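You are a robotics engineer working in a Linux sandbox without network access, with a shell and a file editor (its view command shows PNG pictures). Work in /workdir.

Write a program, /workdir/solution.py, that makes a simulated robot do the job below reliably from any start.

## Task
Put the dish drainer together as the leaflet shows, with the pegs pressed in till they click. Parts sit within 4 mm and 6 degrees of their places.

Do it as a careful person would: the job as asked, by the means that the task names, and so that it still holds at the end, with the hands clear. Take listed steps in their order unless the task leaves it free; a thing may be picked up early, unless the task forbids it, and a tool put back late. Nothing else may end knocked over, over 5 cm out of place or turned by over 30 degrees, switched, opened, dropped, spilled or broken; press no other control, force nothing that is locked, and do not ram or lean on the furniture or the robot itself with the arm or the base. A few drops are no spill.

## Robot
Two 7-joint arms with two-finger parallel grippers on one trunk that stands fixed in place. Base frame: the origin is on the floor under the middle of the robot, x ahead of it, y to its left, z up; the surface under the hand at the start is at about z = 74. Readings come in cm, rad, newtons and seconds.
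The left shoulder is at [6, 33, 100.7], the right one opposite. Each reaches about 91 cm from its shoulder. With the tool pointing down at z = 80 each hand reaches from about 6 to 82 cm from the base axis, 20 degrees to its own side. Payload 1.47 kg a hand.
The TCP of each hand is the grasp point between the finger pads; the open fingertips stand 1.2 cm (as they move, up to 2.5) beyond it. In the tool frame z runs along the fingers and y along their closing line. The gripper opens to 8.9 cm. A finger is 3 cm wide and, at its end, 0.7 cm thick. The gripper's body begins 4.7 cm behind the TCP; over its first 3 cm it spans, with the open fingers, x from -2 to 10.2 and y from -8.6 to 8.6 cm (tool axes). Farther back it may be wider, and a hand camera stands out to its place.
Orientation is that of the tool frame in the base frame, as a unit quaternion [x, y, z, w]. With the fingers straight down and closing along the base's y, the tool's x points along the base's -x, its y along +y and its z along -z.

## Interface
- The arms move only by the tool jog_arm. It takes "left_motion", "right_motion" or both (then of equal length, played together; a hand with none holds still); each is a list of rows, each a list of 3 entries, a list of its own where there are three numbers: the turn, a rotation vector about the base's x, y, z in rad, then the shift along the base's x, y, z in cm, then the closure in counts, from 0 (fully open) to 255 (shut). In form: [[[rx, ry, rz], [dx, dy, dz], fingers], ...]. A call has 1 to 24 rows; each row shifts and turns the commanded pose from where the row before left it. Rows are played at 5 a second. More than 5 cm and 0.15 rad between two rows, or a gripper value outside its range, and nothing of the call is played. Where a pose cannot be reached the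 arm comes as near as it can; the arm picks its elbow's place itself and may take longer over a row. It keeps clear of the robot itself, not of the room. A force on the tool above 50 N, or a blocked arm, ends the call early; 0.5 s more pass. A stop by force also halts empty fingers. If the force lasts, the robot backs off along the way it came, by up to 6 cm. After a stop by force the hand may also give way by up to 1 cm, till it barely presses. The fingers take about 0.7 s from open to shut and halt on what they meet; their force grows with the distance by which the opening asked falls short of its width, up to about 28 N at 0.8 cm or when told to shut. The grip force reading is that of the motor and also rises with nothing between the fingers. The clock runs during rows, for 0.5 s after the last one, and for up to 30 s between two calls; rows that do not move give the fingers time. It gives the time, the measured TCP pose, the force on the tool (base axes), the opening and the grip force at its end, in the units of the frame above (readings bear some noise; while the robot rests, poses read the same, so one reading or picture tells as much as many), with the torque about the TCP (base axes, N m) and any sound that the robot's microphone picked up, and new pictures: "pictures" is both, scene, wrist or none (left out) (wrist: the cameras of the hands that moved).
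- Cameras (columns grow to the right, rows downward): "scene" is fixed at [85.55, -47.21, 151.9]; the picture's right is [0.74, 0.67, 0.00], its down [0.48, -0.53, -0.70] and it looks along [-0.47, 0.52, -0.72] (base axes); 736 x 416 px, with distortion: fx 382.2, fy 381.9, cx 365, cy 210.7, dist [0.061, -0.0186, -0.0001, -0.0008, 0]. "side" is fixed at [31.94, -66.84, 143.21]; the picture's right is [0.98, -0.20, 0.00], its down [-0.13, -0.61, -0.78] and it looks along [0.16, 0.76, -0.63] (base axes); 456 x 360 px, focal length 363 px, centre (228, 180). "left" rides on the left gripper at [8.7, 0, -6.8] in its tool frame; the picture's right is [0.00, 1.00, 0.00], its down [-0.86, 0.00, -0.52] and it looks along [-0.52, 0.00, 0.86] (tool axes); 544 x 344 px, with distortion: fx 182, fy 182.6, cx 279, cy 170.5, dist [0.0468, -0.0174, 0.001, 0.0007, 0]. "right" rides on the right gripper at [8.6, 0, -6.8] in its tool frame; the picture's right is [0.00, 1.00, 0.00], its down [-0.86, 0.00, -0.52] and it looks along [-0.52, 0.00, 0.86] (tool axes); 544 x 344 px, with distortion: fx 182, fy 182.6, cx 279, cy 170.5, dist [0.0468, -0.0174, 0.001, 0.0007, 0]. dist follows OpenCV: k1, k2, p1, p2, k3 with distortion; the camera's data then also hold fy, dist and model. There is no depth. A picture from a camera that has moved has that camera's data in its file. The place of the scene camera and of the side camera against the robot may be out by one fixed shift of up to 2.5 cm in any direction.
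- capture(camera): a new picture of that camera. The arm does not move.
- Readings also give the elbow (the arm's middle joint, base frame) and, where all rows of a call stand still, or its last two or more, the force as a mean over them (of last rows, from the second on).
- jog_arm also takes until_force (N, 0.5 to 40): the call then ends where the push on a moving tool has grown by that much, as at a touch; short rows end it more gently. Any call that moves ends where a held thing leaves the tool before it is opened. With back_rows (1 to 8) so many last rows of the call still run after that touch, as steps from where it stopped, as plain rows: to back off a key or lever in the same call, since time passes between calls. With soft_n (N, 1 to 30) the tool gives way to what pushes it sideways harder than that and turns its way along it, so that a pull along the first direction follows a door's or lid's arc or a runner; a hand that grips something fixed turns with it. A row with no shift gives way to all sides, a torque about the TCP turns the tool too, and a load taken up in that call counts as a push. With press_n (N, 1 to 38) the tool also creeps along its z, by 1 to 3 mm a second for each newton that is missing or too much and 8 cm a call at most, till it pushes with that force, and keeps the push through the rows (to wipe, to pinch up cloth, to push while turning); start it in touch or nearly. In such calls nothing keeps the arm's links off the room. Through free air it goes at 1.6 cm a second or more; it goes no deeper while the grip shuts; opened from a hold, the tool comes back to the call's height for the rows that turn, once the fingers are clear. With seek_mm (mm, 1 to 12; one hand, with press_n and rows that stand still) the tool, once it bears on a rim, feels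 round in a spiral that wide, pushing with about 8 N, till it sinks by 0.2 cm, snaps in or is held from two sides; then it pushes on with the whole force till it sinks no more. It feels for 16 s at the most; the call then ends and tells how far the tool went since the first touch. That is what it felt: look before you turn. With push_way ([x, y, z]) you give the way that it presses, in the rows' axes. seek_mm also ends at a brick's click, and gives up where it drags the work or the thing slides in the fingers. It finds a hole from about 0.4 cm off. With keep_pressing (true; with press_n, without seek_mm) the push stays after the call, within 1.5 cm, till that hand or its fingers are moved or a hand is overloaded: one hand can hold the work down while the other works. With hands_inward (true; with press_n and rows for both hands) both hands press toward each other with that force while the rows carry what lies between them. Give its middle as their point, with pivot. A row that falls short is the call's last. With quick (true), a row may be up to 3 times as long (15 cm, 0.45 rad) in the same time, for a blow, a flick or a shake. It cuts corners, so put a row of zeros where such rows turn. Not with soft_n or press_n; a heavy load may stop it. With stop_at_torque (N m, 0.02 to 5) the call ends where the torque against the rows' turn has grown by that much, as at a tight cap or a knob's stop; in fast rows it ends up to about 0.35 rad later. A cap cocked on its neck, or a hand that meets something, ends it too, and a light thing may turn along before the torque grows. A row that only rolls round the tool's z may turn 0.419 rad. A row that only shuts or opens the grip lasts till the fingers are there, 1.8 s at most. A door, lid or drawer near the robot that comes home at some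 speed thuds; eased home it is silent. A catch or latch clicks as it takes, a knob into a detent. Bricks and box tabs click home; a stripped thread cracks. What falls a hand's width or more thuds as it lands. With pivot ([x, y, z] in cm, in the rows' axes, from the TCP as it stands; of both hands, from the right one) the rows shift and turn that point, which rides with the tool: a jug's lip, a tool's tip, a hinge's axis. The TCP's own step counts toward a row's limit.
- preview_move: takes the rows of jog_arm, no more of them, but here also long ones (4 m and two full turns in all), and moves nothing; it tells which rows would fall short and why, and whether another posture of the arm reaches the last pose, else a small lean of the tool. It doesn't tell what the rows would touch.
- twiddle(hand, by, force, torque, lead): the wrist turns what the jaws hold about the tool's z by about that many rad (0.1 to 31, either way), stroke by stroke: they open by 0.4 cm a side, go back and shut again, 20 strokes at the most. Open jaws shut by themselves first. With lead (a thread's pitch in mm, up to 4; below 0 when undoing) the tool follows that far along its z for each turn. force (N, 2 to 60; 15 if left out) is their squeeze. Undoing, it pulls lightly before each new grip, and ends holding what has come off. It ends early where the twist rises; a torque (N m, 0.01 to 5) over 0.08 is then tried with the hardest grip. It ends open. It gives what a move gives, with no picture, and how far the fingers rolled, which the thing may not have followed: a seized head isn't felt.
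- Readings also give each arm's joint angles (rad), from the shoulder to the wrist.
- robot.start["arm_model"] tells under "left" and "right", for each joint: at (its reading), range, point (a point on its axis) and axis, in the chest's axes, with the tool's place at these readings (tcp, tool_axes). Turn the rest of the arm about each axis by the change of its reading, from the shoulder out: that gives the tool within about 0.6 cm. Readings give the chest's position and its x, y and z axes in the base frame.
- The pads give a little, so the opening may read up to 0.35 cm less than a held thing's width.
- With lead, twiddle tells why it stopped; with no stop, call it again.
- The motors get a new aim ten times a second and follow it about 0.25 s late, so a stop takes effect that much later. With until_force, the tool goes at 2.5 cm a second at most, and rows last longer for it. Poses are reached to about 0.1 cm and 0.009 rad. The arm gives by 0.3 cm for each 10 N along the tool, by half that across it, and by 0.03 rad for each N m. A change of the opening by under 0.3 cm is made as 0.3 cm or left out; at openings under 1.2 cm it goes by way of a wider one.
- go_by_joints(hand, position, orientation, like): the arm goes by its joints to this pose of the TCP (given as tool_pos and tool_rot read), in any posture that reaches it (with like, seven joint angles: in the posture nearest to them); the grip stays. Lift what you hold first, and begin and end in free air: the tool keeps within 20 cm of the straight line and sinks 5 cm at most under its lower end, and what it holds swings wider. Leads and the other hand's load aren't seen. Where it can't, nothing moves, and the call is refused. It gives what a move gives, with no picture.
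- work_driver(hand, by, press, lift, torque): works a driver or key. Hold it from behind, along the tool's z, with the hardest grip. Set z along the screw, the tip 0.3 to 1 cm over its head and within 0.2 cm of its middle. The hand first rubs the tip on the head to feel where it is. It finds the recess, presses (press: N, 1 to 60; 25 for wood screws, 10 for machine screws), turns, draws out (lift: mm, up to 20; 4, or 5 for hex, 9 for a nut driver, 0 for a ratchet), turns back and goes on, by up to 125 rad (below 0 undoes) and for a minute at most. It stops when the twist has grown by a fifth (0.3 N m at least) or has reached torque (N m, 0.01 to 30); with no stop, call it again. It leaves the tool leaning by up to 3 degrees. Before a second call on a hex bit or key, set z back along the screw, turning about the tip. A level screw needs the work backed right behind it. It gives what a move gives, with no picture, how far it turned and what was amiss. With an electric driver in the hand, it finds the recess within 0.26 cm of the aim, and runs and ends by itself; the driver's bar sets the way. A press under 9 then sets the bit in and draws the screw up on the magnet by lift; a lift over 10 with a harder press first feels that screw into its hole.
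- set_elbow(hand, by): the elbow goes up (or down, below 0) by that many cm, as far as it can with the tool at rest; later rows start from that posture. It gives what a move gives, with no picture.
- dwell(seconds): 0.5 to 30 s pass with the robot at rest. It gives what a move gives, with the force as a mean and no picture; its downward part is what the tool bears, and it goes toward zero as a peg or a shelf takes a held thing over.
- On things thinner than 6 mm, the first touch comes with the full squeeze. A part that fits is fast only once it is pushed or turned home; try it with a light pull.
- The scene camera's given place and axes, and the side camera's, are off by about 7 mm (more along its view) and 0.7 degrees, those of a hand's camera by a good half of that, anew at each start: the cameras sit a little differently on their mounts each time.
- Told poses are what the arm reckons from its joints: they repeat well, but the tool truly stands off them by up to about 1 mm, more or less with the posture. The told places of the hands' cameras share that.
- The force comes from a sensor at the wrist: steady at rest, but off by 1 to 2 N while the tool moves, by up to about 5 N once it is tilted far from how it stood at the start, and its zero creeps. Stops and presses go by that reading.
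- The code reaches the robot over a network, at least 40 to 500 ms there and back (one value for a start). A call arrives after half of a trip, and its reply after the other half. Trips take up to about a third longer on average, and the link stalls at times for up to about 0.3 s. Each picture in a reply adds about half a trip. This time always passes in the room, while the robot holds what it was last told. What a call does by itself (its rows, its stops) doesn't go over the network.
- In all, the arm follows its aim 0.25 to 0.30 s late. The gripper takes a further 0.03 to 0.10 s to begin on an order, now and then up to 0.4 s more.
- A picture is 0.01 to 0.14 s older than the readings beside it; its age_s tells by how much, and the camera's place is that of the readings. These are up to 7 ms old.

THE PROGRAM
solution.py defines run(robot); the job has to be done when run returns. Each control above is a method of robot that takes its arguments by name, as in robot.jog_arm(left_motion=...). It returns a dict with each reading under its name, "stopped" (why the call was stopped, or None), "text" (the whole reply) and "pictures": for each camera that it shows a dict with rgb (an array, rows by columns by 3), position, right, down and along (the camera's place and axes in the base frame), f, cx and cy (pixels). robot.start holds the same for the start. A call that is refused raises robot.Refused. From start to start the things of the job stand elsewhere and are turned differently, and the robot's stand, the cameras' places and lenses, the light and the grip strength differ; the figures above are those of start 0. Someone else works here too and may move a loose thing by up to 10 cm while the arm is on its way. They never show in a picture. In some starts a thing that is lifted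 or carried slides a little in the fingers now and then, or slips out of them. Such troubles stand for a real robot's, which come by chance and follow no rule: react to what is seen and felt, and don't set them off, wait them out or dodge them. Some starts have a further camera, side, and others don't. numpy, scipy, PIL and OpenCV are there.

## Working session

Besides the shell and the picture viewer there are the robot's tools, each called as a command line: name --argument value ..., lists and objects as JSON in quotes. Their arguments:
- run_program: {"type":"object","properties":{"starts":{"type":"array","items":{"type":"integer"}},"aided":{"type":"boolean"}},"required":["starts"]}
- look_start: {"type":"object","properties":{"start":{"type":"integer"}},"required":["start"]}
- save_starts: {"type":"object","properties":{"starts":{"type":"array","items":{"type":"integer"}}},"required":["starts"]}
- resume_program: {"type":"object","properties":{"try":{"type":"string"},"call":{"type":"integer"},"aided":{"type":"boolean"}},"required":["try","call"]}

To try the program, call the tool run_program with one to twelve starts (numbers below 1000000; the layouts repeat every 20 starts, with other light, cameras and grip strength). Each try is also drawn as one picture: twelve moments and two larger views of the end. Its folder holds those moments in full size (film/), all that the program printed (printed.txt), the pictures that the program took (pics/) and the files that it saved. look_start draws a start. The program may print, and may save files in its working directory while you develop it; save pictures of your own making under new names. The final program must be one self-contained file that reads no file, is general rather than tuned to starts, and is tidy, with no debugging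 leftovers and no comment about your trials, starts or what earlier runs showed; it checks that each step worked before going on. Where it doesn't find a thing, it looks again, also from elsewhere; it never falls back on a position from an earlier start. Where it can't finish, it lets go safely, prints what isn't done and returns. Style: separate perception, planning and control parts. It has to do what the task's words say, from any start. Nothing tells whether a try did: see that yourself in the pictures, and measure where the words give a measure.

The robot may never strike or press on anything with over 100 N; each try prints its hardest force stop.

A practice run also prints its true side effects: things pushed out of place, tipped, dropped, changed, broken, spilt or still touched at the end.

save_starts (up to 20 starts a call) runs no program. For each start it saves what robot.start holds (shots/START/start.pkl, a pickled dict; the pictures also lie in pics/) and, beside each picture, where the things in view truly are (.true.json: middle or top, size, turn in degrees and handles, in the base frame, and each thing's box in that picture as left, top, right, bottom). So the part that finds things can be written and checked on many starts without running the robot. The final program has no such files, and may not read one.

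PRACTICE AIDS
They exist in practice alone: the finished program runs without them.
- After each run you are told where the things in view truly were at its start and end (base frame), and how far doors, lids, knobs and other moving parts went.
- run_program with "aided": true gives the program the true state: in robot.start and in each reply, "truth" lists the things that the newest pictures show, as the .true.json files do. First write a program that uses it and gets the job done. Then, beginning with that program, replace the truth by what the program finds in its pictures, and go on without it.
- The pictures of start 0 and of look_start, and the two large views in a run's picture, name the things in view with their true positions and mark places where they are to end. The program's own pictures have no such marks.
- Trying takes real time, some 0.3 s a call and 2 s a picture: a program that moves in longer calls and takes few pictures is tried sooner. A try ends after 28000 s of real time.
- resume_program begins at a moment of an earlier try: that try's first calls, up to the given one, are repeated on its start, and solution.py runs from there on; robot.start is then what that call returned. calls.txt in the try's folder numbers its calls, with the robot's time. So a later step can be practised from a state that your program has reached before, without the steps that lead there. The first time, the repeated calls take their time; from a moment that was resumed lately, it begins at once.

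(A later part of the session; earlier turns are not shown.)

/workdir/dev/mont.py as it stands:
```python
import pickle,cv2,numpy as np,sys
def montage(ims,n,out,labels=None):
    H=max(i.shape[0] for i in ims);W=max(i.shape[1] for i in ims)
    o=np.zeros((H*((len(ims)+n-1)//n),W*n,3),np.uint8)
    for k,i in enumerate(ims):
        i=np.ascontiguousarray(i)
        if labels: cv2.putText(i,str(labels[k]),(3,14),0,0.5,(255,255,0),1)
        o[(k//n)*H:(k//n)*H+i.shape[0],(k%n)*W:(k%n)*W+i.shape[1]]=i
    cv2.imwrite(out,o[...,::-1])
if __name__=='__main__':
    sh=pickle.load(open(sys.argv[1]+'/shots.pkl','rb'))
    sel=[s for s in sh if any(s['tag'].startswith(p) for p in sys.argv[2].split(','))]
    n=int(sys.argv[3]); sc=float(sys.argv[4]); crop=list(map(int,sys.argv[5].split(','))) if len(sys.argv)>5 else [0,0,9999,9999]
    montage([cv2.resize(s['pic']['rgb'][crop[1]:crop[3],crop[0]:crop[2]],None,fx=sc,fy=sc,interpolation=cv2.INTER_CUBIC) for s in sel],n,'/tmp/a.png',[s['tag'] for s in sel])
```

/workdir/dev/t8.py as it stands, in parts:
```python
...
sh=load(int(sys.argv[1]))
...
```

```bash
cd /workdir; cat src/d_plan.py
```

```text
# ======================================================================================== planning

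FINGERS_DOWN = frame(np.diag([1.0, -1.0, -1.0]))
STRAIGHT_ELBOW = 0.8            # the elbow joint stays bent by more than this
WRIST_ROLL_LIMIT = 2.7
VIEW_AIM = 13.0                 # what is looked at lies this many degrees above the picture's middle


def tool_down(azimuth, lean=0.0):
    """Fingers down with the camera on the side of `azimuth`; `lean` swings the fingertips to that side."""
    return turn("z", azimuth) @ turn("y", -lean) @ FINGERS_DOWN


def looking_at(target, distance, azimuth, off):
    """The tool pose whose camera sees the target above the fingers, from `off` degrees off the vertical."""
    camera = np.asarray(target, float) + distance * (turn("z", azimuth) @ turn("y", off))[:3, 2]
    tool = tool_down(azimuth, CAMERA_LEAN - VIEW_AIM - off)
    return shift(*(camera - tool[:3, :3] @ CAMERA_IN_TOOL)) @ tool


class Kinematics:
    """One arm's joints, for judging reach and for turning the wrist the way round that it can go."""

    def __init__(self, start, hand):
        model = start["arm_model"][hand]
        chest = frame(np.array(start["chest axes"]).T, start["chest position"])
        self.home, self.limits = np.array(model["at"]), np.array(model["range"])
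        self.points, self.axes = carry(chest, model["point"]), np.array(model["axis"]) @ chest[:3, :3].T
        self.axes /= norm(self.axes, axis=1)[:, None]
        self.tool = chest @ frame(np.array(model["tool_axes"]).T, model["tcp"])
        self.shoulder = self.points[0]

    def forward(self, joints):
        """The tool's pose, and a point and the direction of each joint's axis."""
        matrix, origin, points, axes = np.eye(3), np.zeros(3), [], []
        for point, axis, angle in zip(self.points, self.axes, joints - self.home):
            points.append(matrix @ point + origin)
            axes.append(matrix @ axis)
            step = rotation(axes[-1] * angle)
            matrix, origin = step @ matrix, step @ (origin - points[-1]) + points[-1]
        return frame(matrix, origin) @ self.tool, np.array(points), np.array(axes)

    def bearing(self, point):
        return math.degrees(math.atan2(point[1] - self.shoulder[1], point[0] - self.shoulder[0]))

    def solve(self, goal):
        """Joint angles for the goal with the elbow up, or None."""
        joints = np.array([math.radians(self.bearing(goal[:3, 3])) * self.axes[0][2], 0.2, 0, 1.8, 0, 1.1, 0])
        pose, _, axes = self.forward(joints)
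        joints[6] = math.atan2(axes[6] @ np.cross(pose[:3, 0], goal[:3, 0]), pose[:3, 0] @ goal[:3, 0])
        free = [0, 1, 3, 4, 5, 6]
        for _ in range(25):
            pose, points, axes = self.forward(joints)
            error = np.r_[goal[:3, 3] - pose[:3, 3], 30 * rotvec(goal @ inv(pose))]
            if norm(error) < 0.03:
                joints[6] = (joints[6] + math.pi) % (2 * math.pi) - math.pi
                return joints
            jacobian = np.c_[np.cross(axes, pose[:3, 3] - points), 30 * axes].T[:, free]
            step = np.linalg.solve(jacobian.T @ jacobian + np.eye(6), jacobian.T @ error)
            joints[free] += step / max(1, abs(step).max() / 0.4)
        return None

    def strain(self, goal):
        """0 for a comfortable pose, more near the arm's limits, infinite beyond them."""
        joints = self.solve(goal)
        if (joints is None or joints[3] < STRAIGHT_ELBOW or abs(joints[6]) > WRIST_ROLL_LIMIT or joints[5] < 0.15
                or np.any(joints < self.limits[:, 0] + 0.1) or np.any(joints > self.limits[:, 1] - 0.1)):
            return math.inf
        return 2 * max(0, 1.1 - joints[3]) + max(0, abs(joints[6]) - 1.8) + max(0, 0.4 - joints[5])

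    def path(self, start, joints, goal):
        """Poses along the straight line to the goal, each within one row's reach of the one before."""
        target = self.solve(goal)

        def attitude(t):
            if target is None:
                return rotation(t * rotvec(goal @ inv(start))) @ start[:3, :3]
            return rotation((1 - t) * slack) @ self.forward(joints + t * (target - joints))[0][:3, :3]

        slack = rotvec(start @ inv(self.forward(joints)[0]))
        probes = [attitude(t) for t in np.linspace(0, 1, 21)]
        sweep = 20 * max(norm(rotvec(b @ a.T)) for a, b in zip(probes, probes[1:]))
        count = max(1, math.ceil(sweep / 0.13), math.ceil(gap(start, goal) / 4))
        return [frame(attitude(t), start[:3, 3] + t * (goal[:3, 3] - start[:3, 3]))
                for t in np.linspace(0, 1, count + 1)[1:-1]] + [goal]


def clearance(world, obstacles, tool, opening, way=UP, length=12.0):
    """The least room that the hand has at `tool` and on the straight way there from `length` along `way`."""
    boxes = gripper_boxes(opening)
    corners = carry(tool, np.concatenate([grid(*box.T) for box in boxes[[0, 1, 8, 9, -1]]]))
    room = (corners[:, 2] - world.floor(corners)).min() + 0.3
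    near = obstacles[norm(obstacles - carry(tool, (0, 0, -8)), axis=1) < 24]
    local, step = carry(inv(tool), near), way @ tool[:3, :3]
    for along in np.arange(0, length + 0.1, 1.5):
        points = local - along * step
        points = points[np.all((points > (-8.5, -11, -34)) & (points < (13, 11, 4.5)), axis=1)]
        if len(points):
            room = min(room, box_distance(points, boxes).min())
    return min(room, 2.0)


def room_for(kind, pose, obstacles):
    """The least room beside a part that is let down to `pose`."""
    half = np.array(kind.size) / 2
    column = np.array([[(-half[0], -half[1], 0.3), (half[0], half[1], 30)]])
    return box_distance(carry(inv(pose), obstacles), column).min()


class Terrain:
    """A height map of the table and of what stands on it, widened by a margin, for moves through the air."""
    ORIGIN, SHAPE = np.array([-10.0, -110.0]), (140, 220)

    def __init__(self, world, but=(), margin=3):
        points = world.obstacles(but)
        heights = np.full(self.SHAPE, world.table + max(BOARD_TOP, world.unknown))
        if world.base is not None and world.unknown <= PARTS_HEIGHT:
            heights[self.cells(carry(world.base, grid(span(-16, 16, 0.5), span(-10.5, 10.5, 0.5), (0,))))] = world.table + BASE_RIM
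        np.maximum.at(heights, self.cells(points), points[:, 2])
        self.heights = ndimage.maximum_filter(heights, size=2 * margin + 1)

    def cells(self, points):
        return tuple(np.clip(np.rint(points[:, :2] - self.ORIGIN).astype(int), 0, np.array(self.SHAPE) - 1).T)

    def lift(self, tool, body, spare=1.5):
        """How much higher the tool has to be for `body` (points in the tool frame) to pass over everything."""
        points = carry(tool, body)
        return max(0.0, (self.heights[self.cells(points)] + spare - points[:, 2]).max())

    def hover(self, tool, body):
        return raised(tool, self.lift(tool, body))


def hand_body(opening, kind=None, part_in_tool=None):
    """Points on the hand and on what it holds, in the tool frame."""
    body = np.concatenate([grid(*box.T) for box in gripper_boxes(opening)])
    return body if kind is None else np.r_[body, carry(part_in_tool, kind.cloud[::3])]


def route(arm, terrain, start, joints, goal, body):
    """Poses that lead from start to goal over the terrain; it rises and sinks straight at both ends."""
    level = [start] + arm.path(start, joints, goal)
    heights = np.array([pose[2, 3] + terrain.lift(pose, body) for pose in level])
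    for k in range(1, len(level) - 1):
        heights[k] = max(heights[k], min(heights[:k].max(), heights[k + 1:].max()))
    corners = [start] + [raised(pose, z - pose[2, 3]) for pose, z in zip(level, heights)] + [goal]
    poses = []
    for a, b in zip(corners, corners[1:]):
        if gap(a, b) > 0.05 or angle_between(a, b) > 0.05:
            poses += straight(a, b)
    return poses


def straight(a, b, step=4.5):
    count = max(1, math.ceil(gap(a, b) / step), math.ceil(angle_between(a, b) / 8.2))
    swing = rotvec(b @ inv(a))
    return [frame(rotation(t * swing) @ a[:3, :3], a[:3, 3] + t * (b[:3, 3] - a[:3, 3]))
            for t in np.linspace(0, 1, count + 1)[1:]]


@dataclass
class Hold:
    """A way to hold a part."""
    cost: float
    tool_in_part: np.ndarray
    width: float                # of the part between the pads
    way: np.ndarray             # along which the open hand comes and goes, in the part's frame
    release: float              # the opening that lets go


@dataclass
class Transfer:
    hand: str
    hold: Hold
    opening: float              # of the fingers on their way to the part
    target: np.ndarray
    cost: float


LEANS = (0, 10, -10, 20, -20, 30, -30, 38, -38)
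HOOP_ROLLS = {20: 0.0, -20: 0.0, 30: 0.6, -30: 0.6, 10: 0.6, -10: 0.6, 0: 1.2}    # a rolled hoop shows its legs to the camera


def holds(kind, for_seat=True):
    """The ways to hold a part, best first. To be set aside only, the spout may also be held end to end."""
    styles = [(side, kind.width, kind.hold, 0.0) for side in (kind.turns if len(kind.turns) > 1 else (0, 180))]
    if kind is SPOUT:
        styles[0] = styles[0][:3] + (0.4,)
        if not for_seat:
            styles += [(side, kind.size[0], (0, 0, kind.hold[2]), 1.0) for side in (90, 270)]
    rolls = HOOP_ROLLS if kind in HOOPS else {0: 0.0}
    found = []
    for (side, width, point, extra), roll, lean, (rank, depth) in itertools.product(styles, rolls, LEANS, enumerate(kind.depths)):
        tool = shift(*point) @ turn("x", roll) @ tool_down(side, lean) @ shift(z=depth - fingertip(width))
        found.append(Hold((lean / 20) ** 2 + 0.3 * rank + extra + rolls[roll], tool, width, turn("x", roll)[:3, 2], width + 1.2))
    return sorted(found, key=lambda hold: hold.cost)


class Planner:
    """Chooses hands, holds and places for the parts."""

    def __init__(self, world, arms):
        self.world, self.arms = world, arms

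    def strain(self, arm, terrain, kind, pose, hold):
        tool = pose @ hold.tool_in_part
        low = arm.strain(tool)
        if low == math.inf:
            return low
        return low + arm.strain(terrain.hover(tool, hand_body(hold.width, kind, inv(hold.tool_in_part))))

    def pick(self, arm, terrain, obstacles, part, hold):
        """(cost, opening) for taking the part so; the cost is infinite where that can't be done."""
        tool, way = part.pose @ hold.tool_in_part, part.pose[:3, :3] @ hold.way
        if clearance(self.world, obstacles, tool, hold.width) >= 0.45:
            for spare in (2.4, 1.4):
                opening = min(FULL_OPENING, hold.width + spare)
                room = clearance(self.world, obstacles, tool, opening, way)
                if room >= 0.45:
                    return self.strain(arm, terrain, part.kind, part.pose, hold) + max(0, 1 - room), opening
        return math.inf, None

    def place(self, arm, terrain, obstacles, kind, target, hold):
        tool = target @ hold.tool_in_part
        room = min(clearance(self.world, obstacles, tool, hold.release, target[:3, :3] @ hold.way),
                   clearance(self.world, obstacles, tool, hold.width))
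        return self.strain(arm, terrain, kind, target, hold) + max(0, 0.8 - room) if room >= 0.3 else math.inf

    def transfer(self, part, targets, for_seat=True, ignore=()):
        """The best Transfer of the part to one of the target poses, or None."""
        world, best = self.world, None
        obstacles, terrain = world.obstacles([part, *ignore]), Terrain(world, [part, *ignore])
        loose = [other for other in world.parts if other.seat is None and other is not part and other not in ignore]
        targets = [target for target in targets
                   if all(room_for(part.kind, target, carry(other.pose, other.kind.cloud)) > 0.8 for other in loose)]
        for hold, (hand, arm) in itertools.product(holds(part.kind, for_seat) if targets else (), self.arms.items()):
            if best and hold.cost >= best.cost:
                break
            far = norm(part.pose[:2, 3] - arm.shoulder[:2]) / 30
            if far > 2.8:
                continue
            cost, opening = self.pick(arm, terrain, obstacles, part, hold)
            cost += hold.cost + 0.3 * (arm.shoulder[1] * part.pose[1, 3] < 0)
            for target in targets if cost < (best.cost if best else math.inf) else ():
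                total = cost + self.place(arm, terrain, obstacles, part.kind, target, hold)
                if total < (best.cost if best else math.inf):
                    best = Transfer(hand, hold, opening, target, total)
        return best

    def to_seat(self, part, seat, ignore=()):
        targets = [self.world.base @ seat @ turn("z", angle) for angle in part.kind.turns]
        return self.transfer(part, targets, ignore=ignore)

    def free_spots(self, part):
        """Poses on the cup board where the part would stand free, the roomiest first."""
        world = self.world
        obstacles = np.r_[world.obstacles([part]), carry(world.base @ STEPS[0][1], box_skin((-3, 9), (-7, 7), (0, 9), 1.5))]
        obstacles = obstacles[obstacles[:, 2] > world.table + BOARD_TOP + 0.3]
        reach = norm(part.kind.size[:2]) / 2
        spots = []
        for x, y in grid(span(-BOARD_HALF[0] + reach, BOARD_HALF[0] - reach, 2), span(-BOARD_HALF[1] + reach, BOARD_HALF[1] - reach, 2)):
            pose = world.cup_board @ shift(x, y, BOARD_TOP)
            spots.append((norm(obstacles[:, :2] - pose[:2, 3], axis=1).min() - reach, pose))
        return [pose for room, pose in sorted(spots, key=lambda spot: -spot[0]) if room > 1.0]

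    def aside(self, part, then):
        """A Transfer of the part to a free spot, after which the plan `then()` can be made."""
        old = part.pose
        for spot in self.free_spots(part)[:12:3]:
            good = []
            for angle in range(0, 360, 45):
                part.pose = spot @ turn("z", angle)
                follow = then()
                if follow:
                    good.append((follow.cost, part.pose))
            part.pose = old
            good.sort(key=lambda entry: entry[0])
            for worst in (1.0, math.inf):
                plan = self.transfer(part, [pose for cost, pose in good if cost <= good[0][0] + worst], for_seat=False)
                if plan:
                    return plan
        return None

    def make_way(self, part, seat):
        """For a part that can't go straight to its seat: (part to set aside, its Transfer), or None."""
        movable = [other for other in self.world.parts if other.kind in (CUP, SPOUT) and other.seat is None]
        for other in movable:
            if other is not part and self.to_seat(part, seat, ignore=[other]):
                plan = self.aside(other, lambda: self.to_seat(part, seat))
                if plan:
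                    return other, plan
        if part in movable:
            for ignore in ([], [other for other in movable if other is not part]):
                plan = self.aside(part, lambda: self.to_seat(part, seat, ignore))
                if plan:
                    return part, plan
        return None




def viewpoint(arm, terrain, body, target, distance, side, slant):
    """A reachable tool pose from which the camera sees the target from about that side, or None."""
    for off in (slant, slant - 12, slant + 12, slant - 24, slant - 36, slant - 48):
        for extra in (0, 3, 6, 10):
            tool = looking_at(target, distance + extra, arm.bearing(target) + side, off)
            if terrain.lift(tool, body) == 0:
                if arm.strain(tool) < 0.8:
                    return tool
                break
    return None


def viewpoints(arm, terrain, body, targets, distance, count, slants, sides=range(-135, 136, 15)):
    """Up to `count` viewpoints on well spread sides; they take turns at the targets and the slants."""
    sides = [side for side in sides if viewpoint(arm, terrain, body, targets[0], distance, side, slants[0]) is not None]
    picks = sorted(set(np.rint(np.linspace(0, len(sides) - 1, count)).astype(int))) if sides else []
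    poses = [viewpoint(arm, terrain, body, targets[n % len(targets)], distance, sides[k], slants[n % len(slants)])
             for n, k in enumerate(picks)]
    return [pose for pose in poses if pose is not None]


def view_of_base(arm, terrain, body, base, tool):
    """A pose, turned like `tool` and as near the base's best view as the arm gets, from which to measure the base."""
    sight = (tool @ turn("y", VIEW_AIM - CAMERA_LEAN))[:3, 2]
    best = carry(base, (0, 0, BASE_RIM)) - 23 * sight - carry(tool, CAMERA_IN_TOOL)
    for share in (0.7, 0.4, 0):
        pose = terrain.hover(shift(*(share * best[:2]), max(best[2], 3)) @ tool, body)
        if arm.strain(pose) < math.inf:
            return pose
    return terrain.hover(tool, body)


def gripped(kind, planned, seen):
    """A part's pose in the tool frame once the pads have centred it and turned it square to themselves."""
    matrix = rotation((0, rotvec(seen @ inv(planned))[1], 0)) @ planned[:3, :3]
    return frame(matrix, carry(seen, kind.hold) * (1, 0, 1) - matrix @ kind.hold)
```

```bash
cd /workdir; cat dev/hooks.py dev/truthworld.py dev/sh.py dev/off.py dev/t8.py dev/t4.py dev/callno.py; ls runs/008_start2 runs/008_start2/film
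```

```text
import pickle,traceback
np.set_printoptions(precision=2,suppress=True,linewidth=220)
D=dict(tag='',step='',shots=[],truth=[],all={},calls=0,t=0)
def dbg(*a): print(*[round(x,3) if isinstance(x,(float,np.floating)) else x for x in a])
def tag(t): D['tag']=t
def dbg_call(link,control,arguments):
    D['calls']+=1; r=link.readings; D['t']=r['time']
    if r.get('heard'): print('  HEARD',r['heard'],'call',D['calls'],D['tag'])
    if r['stopped'] and 'as much as was asked' not in r['stopped']: print('  STOP',D['calls'],r['stopped'][:230])
def dbg_shot(arm,p):
    D['calls']+=1; q={k:v for k,v in p.items() if k!='rgb'}; q['png']=cv2.imencode('.png',p['rgb'])[1].tobytes()
    D['shots'].append(dict(tag=D['step']+D['tag'],hand=arm.hand,pic=q,truth=D['truth'],tool=arm.pose,opening=arm.opening,held=arm.held if arm.part else None,kind=arm.part and arm.part.kind.name,call=D['calls']))
    if not D['step']: D.setdefault('early',[]).extend(D['truth'])
def true_of(kind,pose):
    c=[t for t in D['truth'] if t['name'] in KN and KN[t['name']][0] is kind]; mid=carry(pose,kind.middle)
    return min(c,key=lambda t:norm(np.array(t['centre'])-mid)) if c else None
def brief(kind,pose):
    t=true_of(kind,pose)
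    if t is None: return 'T-'
    d=np.array(t['centre'])-carry(pose,kind.middle); per=360 if kind is SPOUT else 180
    return f"T d={(d@pose[:3,:3]).round(2)} yaw={0 if kind is PEG else (t['yaw']+KN[t['name']][1]-yaw_of(pose)+per/2)%per-per/2:.1f} tilt={t.get('tilt')}/{tilt_of(pose):.1f}"
def dbg_base(pose):
    for t in D['truth']:
        if t['name']=='drainer base': return f"T d={(np.array(t['centre'][:2])-pose[:2,3]).round(2)} yaw={(t['yaw']-yaw_of(pose)+180)%360-180:.1f}"
    return ''
def dbg_world(w):
    D['truth']=D.get('early',[])[::-1]; print('WORLD t',D['t'],len(w.parts),'base',dbg_base(w.base))
    for p in w.parts: print('  ',p.kind.name,p.pose[:3,3],brief(p.kind,p.pose))
    if D['truth'] and w.leaflet is not None:
        t=world_from(D['truth']).leaflet; print('   leaflet',None if t is None else (inv(t)@w.leaflet)[:2,3])
def dbg_part(s,part,fit): print(s,D['tag'],fit.matched,fit.sought,carry(inv(part.pose)@fit.pose,part.kind.middle)-part.kind.middle,brief(part.kind,fit.pose))
def dbg_held(arm,*fits):
    k=arm.part.kind
    print(' held',D['tag'],round(arm.opening,2),'prior',brief(k,arm.pose@arm.held),*[f"| {f.matched}/{f.sought} {carry(inv(arm.held)@f.pose,k.middle)-k.middle} {np.degrees(rotvec(inv(arm.held)@f.pose))[:2].round(1)}" for f in fits])
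def dbg_step(job,part,plan):
    D['step']=f"{sum(p.seat is not None for p in job.world.parts)}{part.kind.name[:3]}_"
    print('==',D['step'],plan.hand,f"cost {plan.cost:.1f} lean {180-tilt_of(plan.hold.tool_in_part):.0f} t {D['t']} call {D['calls']}")
def dbg_in(job,arm,seat,what):
    print(' in',np.array(what),(inv(job.world.base@seat)@arm.pose@arm.held)[:3,3],'F',arm.reading('contact_force'),'call',D['calls'])
def dbg_lost(job):
    tag('lost'); a=job.lookout.active; job.lookout.tour(a,[Terrain(job.world).hover(raised(a.pose,8),a.body)])
    print('TRUTH',[(t['name'],t['centre'],t['yaw'],t['tilt'],t['size']) for t in D['truth'] if t['name'] in KN and all(norm(np.array(t['centre'])-carry(p.pose,p.kind.middle))>0.6 for p in job.world.parts)],dbg_base(job.world.base))
class Spy:
    def __init__(s,r): s.r=r; s.start=r.start; s.Refused=r.Refused
    def __getattr__(s,n): return getattr(s.r,n)
    def capture(s,**k):
        r=s.r.capture(**k); D['truth']=r.get('truth') or []; return r
_run=run
def run(robot):
    try: _run(Spy(robot))
    except Exception: traceback.print_exc(); print(traceback.format_exc()); raise
    finally:
        pickle.dump(D['shots'],open('shots.pkl','wb')); print('END t',D['t'],'calls',D['calls'],'pics',len(D['shots'])); print('\n'*700)
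KN={'tall hoop':(TALL_HOOP,90),'low hoop':(LOW_HOOP,90),'cutlery cup':(CUP,90),'cup divider':(DIVIDER,0),'drain spout':(SPOUT,0),'glass peg':(PEG,0)}
def true_pose(t):
    k,dy=KN[t['name']]; c=t['centre']; return upright(c[0],c[1],c[2]-k.size[2]/2,t['yaw']+dy)
def world_from(things):
    w=World(); seen=set()
    for t in things:
        c=t.get('centre'); key=(t['name'],tuple(c or ()))
        if key in seen: continue
        seen.add(key)
        if t['name']=='drainer base': w.base=upright(c[0],c[1],74,t['yaw'])
        if t['name']=='hoop board': w.hoop_board=upright(c[0],c[1],74,t['yaw']+90)
        if t['name']=='cutlery cup board': w.cup_board=upright(c[0],c[1],74,t['yaw']+90)
        if t['name']=='leaflet': w.leaflet=upright(c[0],c[1],74,t['yaw']+90)@shift(-9.65)
        if t['name'] in KN: w.parts.append(Part(KN[t['name']][0],true_pose(t)))
    return w
import pickle,cv2,numpy as np,sys,re,glob
sys.path.insert(0,'/workdir/dev')
from mont import montage
def load(run):
    d=glob.glob(f'/workdir/runs/{int(run):03d}_*')[0]; sh=pickle.load(open(d+'/shots.pkl','rb'))
    for s in sh: s['pic']['rgb']=cv2.imdecode(np.frombuffer(s['pic']['png'],np.uint8),1)
    return sh
if __name__=='__main__':
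    sel=[s for s in load(sys.argv[1]) if re.fullmatch(sys.argv[2],s['tag'])]
    n=int(sys.argv[3]); sc=float(sys.argv[4]); crop=list(map(int,sys.argv[5].split(','))) if len(sys.argv)>5 else [0,0,9999,9999]
    montage([cv2.resize(s['pic']['rgb'][crop[1]:crop[3],crop[0]:crop[2]],None,fx=sc,fy=sc,interpolation=cv2.INTER_CUBIC) for s in sel],n,'/tmp/a.png',[s['tag'] for s in sel])
import sys,time; sys.path.insert(0,'/workdir/dev')
from sh import *
exec(''.join(open('/workdir/'+f).read() for f in ['src/a_geom.py','src/b_kit.py','src/c_perception.py','src/d_plan.py','src/e_control.py','src/f_job.py','dev/truthworld.py','dev/hooks.py']))
np.set_printoptions(precision=3,suppress=True,linewidth=200)
CAM={'left':Camera(),'right':Camera()}
def view(s):
    v=View(s['pic'],s['tool'],s['opening'],CAM[s['hand']]); v.s=s; return v
def setup(sh):
    B={}
    for h in CAM:
        CAM[h]=Camera(); learn_table([view(s) for s in sh if s['tag']=='over' and s['hand']==h],74)
        vs=[view(s) for s in sh if s['tag']=='calib' and s['hand']==h]; B[h]=calibrate(vs,tbase(vs[0].s))
    return B
def show(v,marks,pose,size=150,sc=3):
    u=v.project(carry(pose,marks.points)) if len(marks.points) else v.project(pose[:3,3][None]); im=draw(v,u,(255,0,0),sc=sc); draw(v,marks.pixels,(0,255,255),im,sc)
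    c=((u.min(0)+u.max(0))/2*sc).astype(int); return cv2.getRectSubPix(im,(size*sc,size*sc),(float(c[0]),float(c[1])))
def tbase(s):
    t=[t for t in s['truth'] if t['name']=='drainer base'][0]; return upright(*t['centre'][:2],74,t['yaw'])
def draw(v,pts,col,im=None,sc=3,box=None):
    if im is None: im=cv2.resize(v.s['pic']['rgb'],None,fx=sc,fy=sc,interpolation=cv2.INTER_CUBIC)
    for u in pts:
        if np.isfinite(u).all() and abs(u).max()<5000: cv2.circle(im,(int((u[0]+0.5)*sc*4),int((u[1]+0.5)*sc*4)),4,col,-1,cv2.LINE_AA,2)
    return im
def old(run):
    out=[]
    for s in pickle.load(open(f'/workdir/runs/{run:03d}_start0/shots.pkl','rb')):
        h=s['cam']; r=s['read']; out.append(dict(tag=s['tag'],hand=h,pic=s['pic'],truth=s['truth'],tool=frame(Rotation.from_quat(r[h+'_tool_rot']).as_matrix(),r[h+'_tool_pos']),opening=r[h+'_opening']))
    return out
from off import *
sh=load(int(sys.argv[1]))
class FakeArm:
    def __init__(s,h): s.hand=h; s.camera=CAM[h]; s.side=1 if h=='left' else -1; s.shoulder=np.array([6,33*s.side,100]); s.part=None; s.n=0
class L(Lookout):
    def get(s,a,t):
        D.setdefault('early',[]).extend(x for q in sh if q['tag']==t for x in q['truth']); return [view(q) for q in sh if q['tag']==t and q['hand']==a.hand]
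    def overview(s,a,spots): return s.get(a,'over')
    def around(s,a,*k,**kw): return s.get(a,D['tag'])
t0=time.time(); w=World(); L(w,{h:FakeArm(h) for h in CAM}).survey(); print(time.time()-t0)
import glob,json,pickle,time,sys
exec(''.join(open(f).read() for f in ['src/a_geom.py','src/b_kit.py','src/d_plan.py','dev/truthworld.py']))
np.set_printoptions(precision=2,suppress=True,linewidth=200)
for s in map(int,sys.argv[1:]):
    st=pickle.load(open(f'shots/{s}/start.pkl','rb'))
    w=world_from([t for f in glob.glob(f'shots/{s}/pics/*.true.json') for t in json.load(open(f))['things']])
    if w.cup_board is None: w.cup_board=[p for p in w.parts if p.kind is DIVIDER][0].pose@inv(DIVIDER_SLOT@turn('z',180))
    P=Planner(w,{h:Kinematics(st,h) for h in('left','right')}); out=[]; t0=time.time()
    for kind,seat in STEPS:
        c=[p for p in w.parts if p.kind is kind and p.seat is None]
        if not c: out.append('--'); continue
        p=c[0]
        for k in range(3):
            g=P.to_seat(p,seat)
            if g: break
            r=P.make_way(p,seat)
            if not r: break
            out.append(f'[aside {r[0].kind.name} {r[1].hand[0]} w{r[1].hold.width} {r[1].cost:.1f} {(inv(w.cup_board)@r[1].target)[:2,3]}]'); r[0].pose=r[1].target
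        if g is None: out.append(kind.name+':NONE')
        else: out.append(f"{kind.name[:3]}:{g.hand[0]}{180-tilt_of(g.hold.tool_in_part):.0f}/{g.cost:.1f}")
        p.seat=seat; w.move_base(w.base)
    print(s,' '.join(out),round(time.time()-t0,1))
import sys,glob,re; sys.path.insert(0,'dev')
from sh import load
d=glob.glob(f'runs/{int(sys.argv[1]):03d}_*')[0]
c=[l.split()[0] for l in open(d+'/calls.txt') if 'capture' in l]
print({s['tag']:int(k) for s,k in zip(load(sys.argv[1]),c) if re.fullmatch(sys.argv[2],s['tag'])})
runs/008_start2:
calls.txt
film
film.png
pics
printed.txt
shots.pkl
solution.py

runs/008_start2/film:
00_0s.png
01_38s.png
02_74s.png
03_97s.png
04_143s.png
05_210s.png
06_289s.png
07_401s.png
08_553s.png
09_650s.png
10_766s.png
11_892s.png
```

```bash
cd /workdir; python3 - <<'E'
import re
s=open('dev/sh.py').read()
s=s.replace("""def load(run):
    d=glob.glob(f'/workdir/runs/{int(run):03d}_*')[0]; sh""","""def folder(run):
    a=str(run).split('.'); return glob.glob(f'/workdir/runs/{int(a[0]):03d}_start'+(a[1] if len(a)>1 else '*'))[0]
def load(run):
    d=folder(run); sh""")
open('dev/sh.py','w').write(s)
s=open('dev/callno.py').read()
s=s.replace("from sh import load","from sh import load,folder").replace("d=glob.glob(f'runs/{int(sys.argv[1]):03d}_*')[0]","d=folder(sys.argv[1])")
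open('dev/callno.py','w').write(s)
E
sed -i 's/sh=load(int(sys.argv\[1\]))/sh=load(sys.argv[1])/' dev/t8.py
awk '/== 0spo/{f=1} /== 0tal/{f=0} f' runs/008_start2/printed.txt | cut -c1-260; grep -n "calib\|WORLD" runs/008_start*/printed.txt | cut -c1-250
```

```text
== 0spo_ right cost 0.8 lean 10 t 164.8 call 80
 part see 256 314 [-0.01  0.02 -0.09] T d=[0.08 0.03 0.09] yaw=0.0 tilt=0/5.3
 part pre 327 405 [-0.01  0.05  0.08] T d=[ 0.09 -0.03  0.01] yaw=-0.2 tilt=0/0.0
 part at 405 522 [0.04 0.02 0.02] T d=[ 0.06 -0.05 -0.01] yaw=0.2 tilt=0/0.0
 grip 3.39 22.8 [0.4 0.2 0. ]
 held lift 3.39 prior T d=[0.05 0.02 0.01] yaw=0.3 tilt=0/0.3 | 82/88 [ 0.04  0.13 -0.08] [0.  1.2] | 83/88 [ 0.07  0.13 -0.12] [0.  1.3]
 base 78 78 [-0.05 -0.16 -0.07] 0.02 [0.   0.02 0.02 0.03] T d=[ 0.05 -0.17] yaw=0.0
 held hover 3.39 prior T d=[ 0.1  -0.05  0.04] yaw=-0.0 tilt=1/0.1 | 79/86 [ 0.04 -0.02 -0.02] [0.1 0.5] | 81/86 [ 0.06 -0.02 -0.05] [0.1 0.5]
 base 115 121 [ 0.01  0.01 -0.1 ] 0.05 [0.   0.01 0.01 0.03] T d=[ 0.04 -0.15] yaw=-0.0
 held near 3.39 prior T d=[-0.   -0.01  0.03] yaw=0.4 tilt=2/0.3 | 80/84 [0.01 0.01 0.03] [-0.   0.6] | 79/84 [-0.    0.01  0.04] [-0.   0.9]
 in [0 0] [-0.02  0.03  2.08] F [0.2 0.3 0.2] call 110
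 in push [-0.01  0.04  2.06] F [0.2 0.  0.3] call 111
 in [0.14 0.  ] [ 0.12 -0.02  2.27] F [0.2 0.3 0.8] call 117
 in [0.   0.14] [-0.01  0.06  2.09] F [0.2 0.2 0.1] call 125
 in push [-0.08  0.14  2.05] F [ 0.3  0.1 -0.2] call 126
 in [-0.14  0.  ] [-0.16  0.06  2.04] F [-0.3 -0.2  0.7] call 134
 in push [-0.2   0.12  2.04] F [-0.1  0.5  0.8] call 135
 in [-0.   -0.14] [-0.02 -0.13  2.23] F [0.  0.2 0.8] call 139
 in [0.27 0.  ] [ 0.22 -0.02  2.22] F [0.1 0.3 0.3] call 147
 in [0.19 0.19] [0.19 0.17 2.22] F [0.1 0.2 0. ] call 152
 in [0.   0.27] [0.02 0.27 2.21] F [-0.2  0.   0.4] call 155
 in [-0.19  0.19] [-0.15  0.24  2.21] F [0.1 0.1 0.6] call 163
 in [-0.27  0.  ] [-0.29  0.06  2.01] F [ 0.1 -0.1  0.6] call 166
 in push [-0.32  0.1   2.  ] F [ 0.  -0.1  0.8] call 167
 in [-0.19 -0.19] [-0.18 -0.18  2.24] F [ 0.3 -0.1  0.5] call 170
 in [-0.   -0.27] [ 0.02 -0.25  2.24] F [ 0.2 -0.1  0.8] call 177
 in [ 0.19 -0.19] [ 0.16 -0.19  2.23] F [0.1 0.1 0.3] call 184
the spout doesn't go into its place
TRUTH [('drain spout', [35.8, -25.9, 75.1], -96.0, 0, [5.4, 4.8, 2.2])] T d=[ 0.04 -0.15] yaw=-0.0
no spout was found
TRUTH [('drain spout', [35.8, -25.9, 75.1], -96.0, 0, [5.4, 4.8, 2.2])] T d=[ 0.04 -0.15] yaw=-0.0
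runs/008_start2/printed.txt:5:calib 92 0.143 [ 0.01  0.   -0.   -0.26 -0.25  0.12 -0.    0.   -0.01 -0.06 -0.03 -0.7 ] [0.   0.   0.   0.03 0.04 0.02] 0.02
runs/008_start2/printed.txt:18:calib 92 0.119 [ 0.01  0.    0.   -0.32  0.65 -0.59 -0.    0.   -0.   -0.05  0.    0.59] [0.   0.   0.   0.03 0.04 0.02] 0.022
runs/008_start2/printed.txt:32:WORLD t 164.8 12 base T d=[-0.09 -0.08] yaw=0.1
runs/008_start3/printed.txt:5:calib 91 0.123 [ 0.    0.    0.   -0.11  0.5  -0.23 -0.   -0.    0.    0.07 -0.02  0.53] [0.   0.   0.   0.03 0.04 0.02] 0.021
runs/008_start3/printed.txt:18:calib 96 0.147 [ 0.01 -0.   -0.01 -0.16 -0.08  0.03 -0.   -0.    0.01  0.01 -0.04 -0.31] [0.   0.   0.   0.03 0.04 0.02] 0.021
runs/008_start3/printed.txt:32:WORLD t 149.8 12 base T d=[-0.04 -0.08] yaw=0.3
runs/008_start5/printed.txt:5:calib 96 0.156 [-0.   -0.    0.    0.06  0.46 -0.23  0.   -0.   -0.    0.05  0.01  0.66] [0.   0.   0.   0.03 0.04 0.02] 0.021
runs/008_start5/printed.txt:18:calib 96 0.155 [ 0.   -0.    0.    0.03 -0.25 -0.17 -0.    0.   -0.   -0.08  0.09 -0.34] [0.   0.   0.   0.02 0.03 0.02] 0.02
runs/008_start5/printed.txt:32:WORLD t 149.2 12 base T d=[0.04 0.03] yaw=0.2
runs/008_start7/printed.txt:5:calib 96 0.111 [ 0.01  0.    0.    0.41  0.08 -0.4   0.   -0.    0.01 -0.22 -0.09 -0.24] [0.   0.   0.   0.03 0.04 0.02] 0.023
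runs/008_start7/printed.txt:18:calib 100 0.133 [-0.01  0.   -0.   -0.13  0.18 -0.23 -0.   -0.   -0.    0.03 -0.    0.43] [0.   0.   0.   0.03 0.04 0.02] 0.021
runs/008_start7/printed.txt:32:WORLD t 162.0 12 base T d=[ 0.06 -0.12] yaw=-0.1
```

```bash
cd /workdir/dev; python3 sh.py 8.2 '0spo_(hover|near|stuck|lift)' 2 1.8; cp /tmp/a.png /tmp/b.png;  python3 sh.py 8.3 '0spo_(near|in|out)' 2 1.8; for s in 3 5 7; do awk '/== 0spo/{f=1} /== 1tal/{f=0} f' ../runs/008_start$s/printed.txt | grep -v "part see\|part pre" | cut -c1-220; done
```

```text
== 0spo_ right cost 1.2 lean 0 t 149.8 call 81
 part at 470 540 [ 0.02 -0.01  0.01] T d=[ 0.02 -0.12  0.  ] yaw=-0.2 tilt=0/0.0
 grip 3.41 27.5 [0.  0.2 0.3]
 held lift 3.41 prior T d=[ 0.07  0.05 -0.03] yaw=-0.0 tilt=0/0.0 | 76/79 [ 0.06  0.09 -0.06] [-0.   1.2] | 74/79 [ 0.09  0.1  -0.12] [0.  1.6]
 base 73 74 [-0.01  0.04 -0.08] -0.14 [0.   0.01 0.02 0.04] T d=[-0.   -0.07] yaw=0.4
 held hover 3.41 prior T d=[-0.04 -0.1   0.1 ] yaw=0.3 tilt=2/0.3 | 72/80 [ 0.14 -0.14  0.02] [0.  0.3] | 71/79 [ 0.16 -0.14 -0.01] [-0.   0.2]
 base 120 124 [ 0.01  0.01 -0.1 ] 0.04 [0.   0.01 0.01 0.03] T d=[ 0.01 -0.09] yaw=0.4
 held near 3.41 prior T d=[-0.16  0.03  0.02] yaw=0.3 tilt=1/0.4 | 74/79 [-0.   -0.03  0.  ] [0.  0.2] | 76/81 [-0.01 -0.03  0.01] [0.  0.3]
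 in [0 0] [ 0.05 -0.01  0.07] F [ 0.1  0.4 -0.3] call 104
 out out 44 70 [-0.17  0.03 -0.02] T d=[ 0.12  0.01 -0.18] yaw=0.5 tilt=4/0.1
== 0spo_ right cost 1.2 lean 10 t 149.2 call 85
 part at 448 600 [-0.01 -0.06  0.  ] T d=[-0.02  0.07  0.  ] yaw=-0.1 tilt=0/0.0
 grip 3.41 27.8 [0.2 0.1 0. ]
 held lift 3.41 prior T d=[ 0.02 -0.03 -0.02] yaw=0.1 tilt=0/0.2 | 78/92 [-0.03 -0.08  0.04] [ 0.1 -0.2] | 81/91 [ 0.03 -0.08  0.1 ] [ 0.  -0.2]
 base 103 107 [ 0.01  0.   -0.02] -0.09 [0.   0.02 0.02 0.03] T d=[0.04 0.03] yaw=0.3
 held hover 3.41 prior T d=[ 0.03  0.06 -0.08] yaw=0.1 tilt=0/0.2 | 79/93 [ 0.03  0.04 -0.05] [ 0.  -0.9] | 80/94 [ 0.06  0.05 -0.03] [ 0.  -1.5]
 base 145 184 [ 0.   -0.01 -0.02] 0.04 [0.   0.02 0.02 0.03] T d=[0.04 0.03] yaw=0.2
 held near 3.41 prior T d=[-0.04  0.07  0.  ] yaw=0.3 tilt=1/0.1 | 88/94 [-0.05 -0.02  0.08] [ 0.  -0.5] | 88/93 [ 0.06 -0.02  0.19] [ 0.  -1.2]
 in [0 0] [-0.03 -0.08  0.01] F [ 0.2  0.  -0.3] call 118
 out out 69 92 [ 0.   -0.02 -0.01] T d=[-0.02  0.05 -0.19] yaw=0.0 tilt=4/0.2
== 0spo_ right cost 1.6 lean 0 t 162.0 call 84
 part at 533 670 [ 0.01 -0.01  0.01] T d=[ 0.04  0.01 -0.01] yaw=0.2 tilt=0/0.0
 grip 4.37 25.5 [-2.5 -0.1 10.9]
the fingers missed the spout
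TRUTH [('drain spout', [39.8, -9.1, 75.1], -2.0, 0, [5.4, 4.8, 2.2])] T d=[ 0.06 -0.12] yaw=-0.1
== 0spo_ right cost 1.3 lean 0 t 205.1 call 106
 part at 544 631 [-0.01 -0.01 -0.  ] T d=[0.07 0.06 0.  ] yaw=0.3 tilt=0/0.0
 grip 3.4 27.8 [ 0.2 -0.1 -0.2]
 held lift 3.4 prior T d=[ 0.04  0.02 -0.03] yaw=0.4 tilt=0/0.1 | 89/91 [-0.07 -0.05 -0.01] [ 0.  -1.3] | 84/88 [-0.06 -0.05 -0.02] [ 0. -2.]
 base 101 104 [-0.03  0.14 -0.05] -0.23 [0.   0.02 0.02 0.04] T d=[0.07 0.02] yaw=0.2
 held hover 3.4 prior T d=[0.13 0.09 0.  ] yaw=0.0 tilt=1/0.2 | 90/90 [ 0.12  0.08 -0.  ] [ 0. -0.] | 87/89 [0.22 0.08 0.14] [ 0.  -1.3]
 base 143 151 [-0.01  0.01 -0.07] -0.03 [0.   0.02 0.02 0.02] T d=[0.06 0.03] yaw=0.2
 held near 3.4 prior T d=[-0.03 -0.04  0.04] yaw=-0.1 tilt=1/0.1 | 85/89 [-0.09 -0.01  0.03] [ 0. -1.] | 80/88 [-0.08 -0.01  0.08] [ 0.  -2.5]
 in [0 0] [ 0.01 -0.08  2.13] F [0.1 0.1 0.1] call 135
 in push [ 0.04 -0.09  2.13] F [ 0.  -0.4  0.7] call 136
 in [0.14 0.  ] [ 0.15 -0.05  2.12] F [ 0.   0.  -0.3] call 144
 in push [ 0.16 -0.1   2.13] F [-0.1 -0.1  0.3] call 145
 in [0.   0.14] [0.02 0.2  2.1 ] F [0.3 0.  0. ] call 152
 in push [-0.01  0.1   2.09] F [ 0.2 -0.3  0.2] call 153
 in [-0.14  0.  ] [-0.18  0.05  0.09] F [ 0.1 -0.1 -0.3] call 157
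 out out 78 88 [ 0.02  0.03 -0.01] T d=[-0.06 -0.06 -0.19] yaw=0.2 tilt=4/0.2
```

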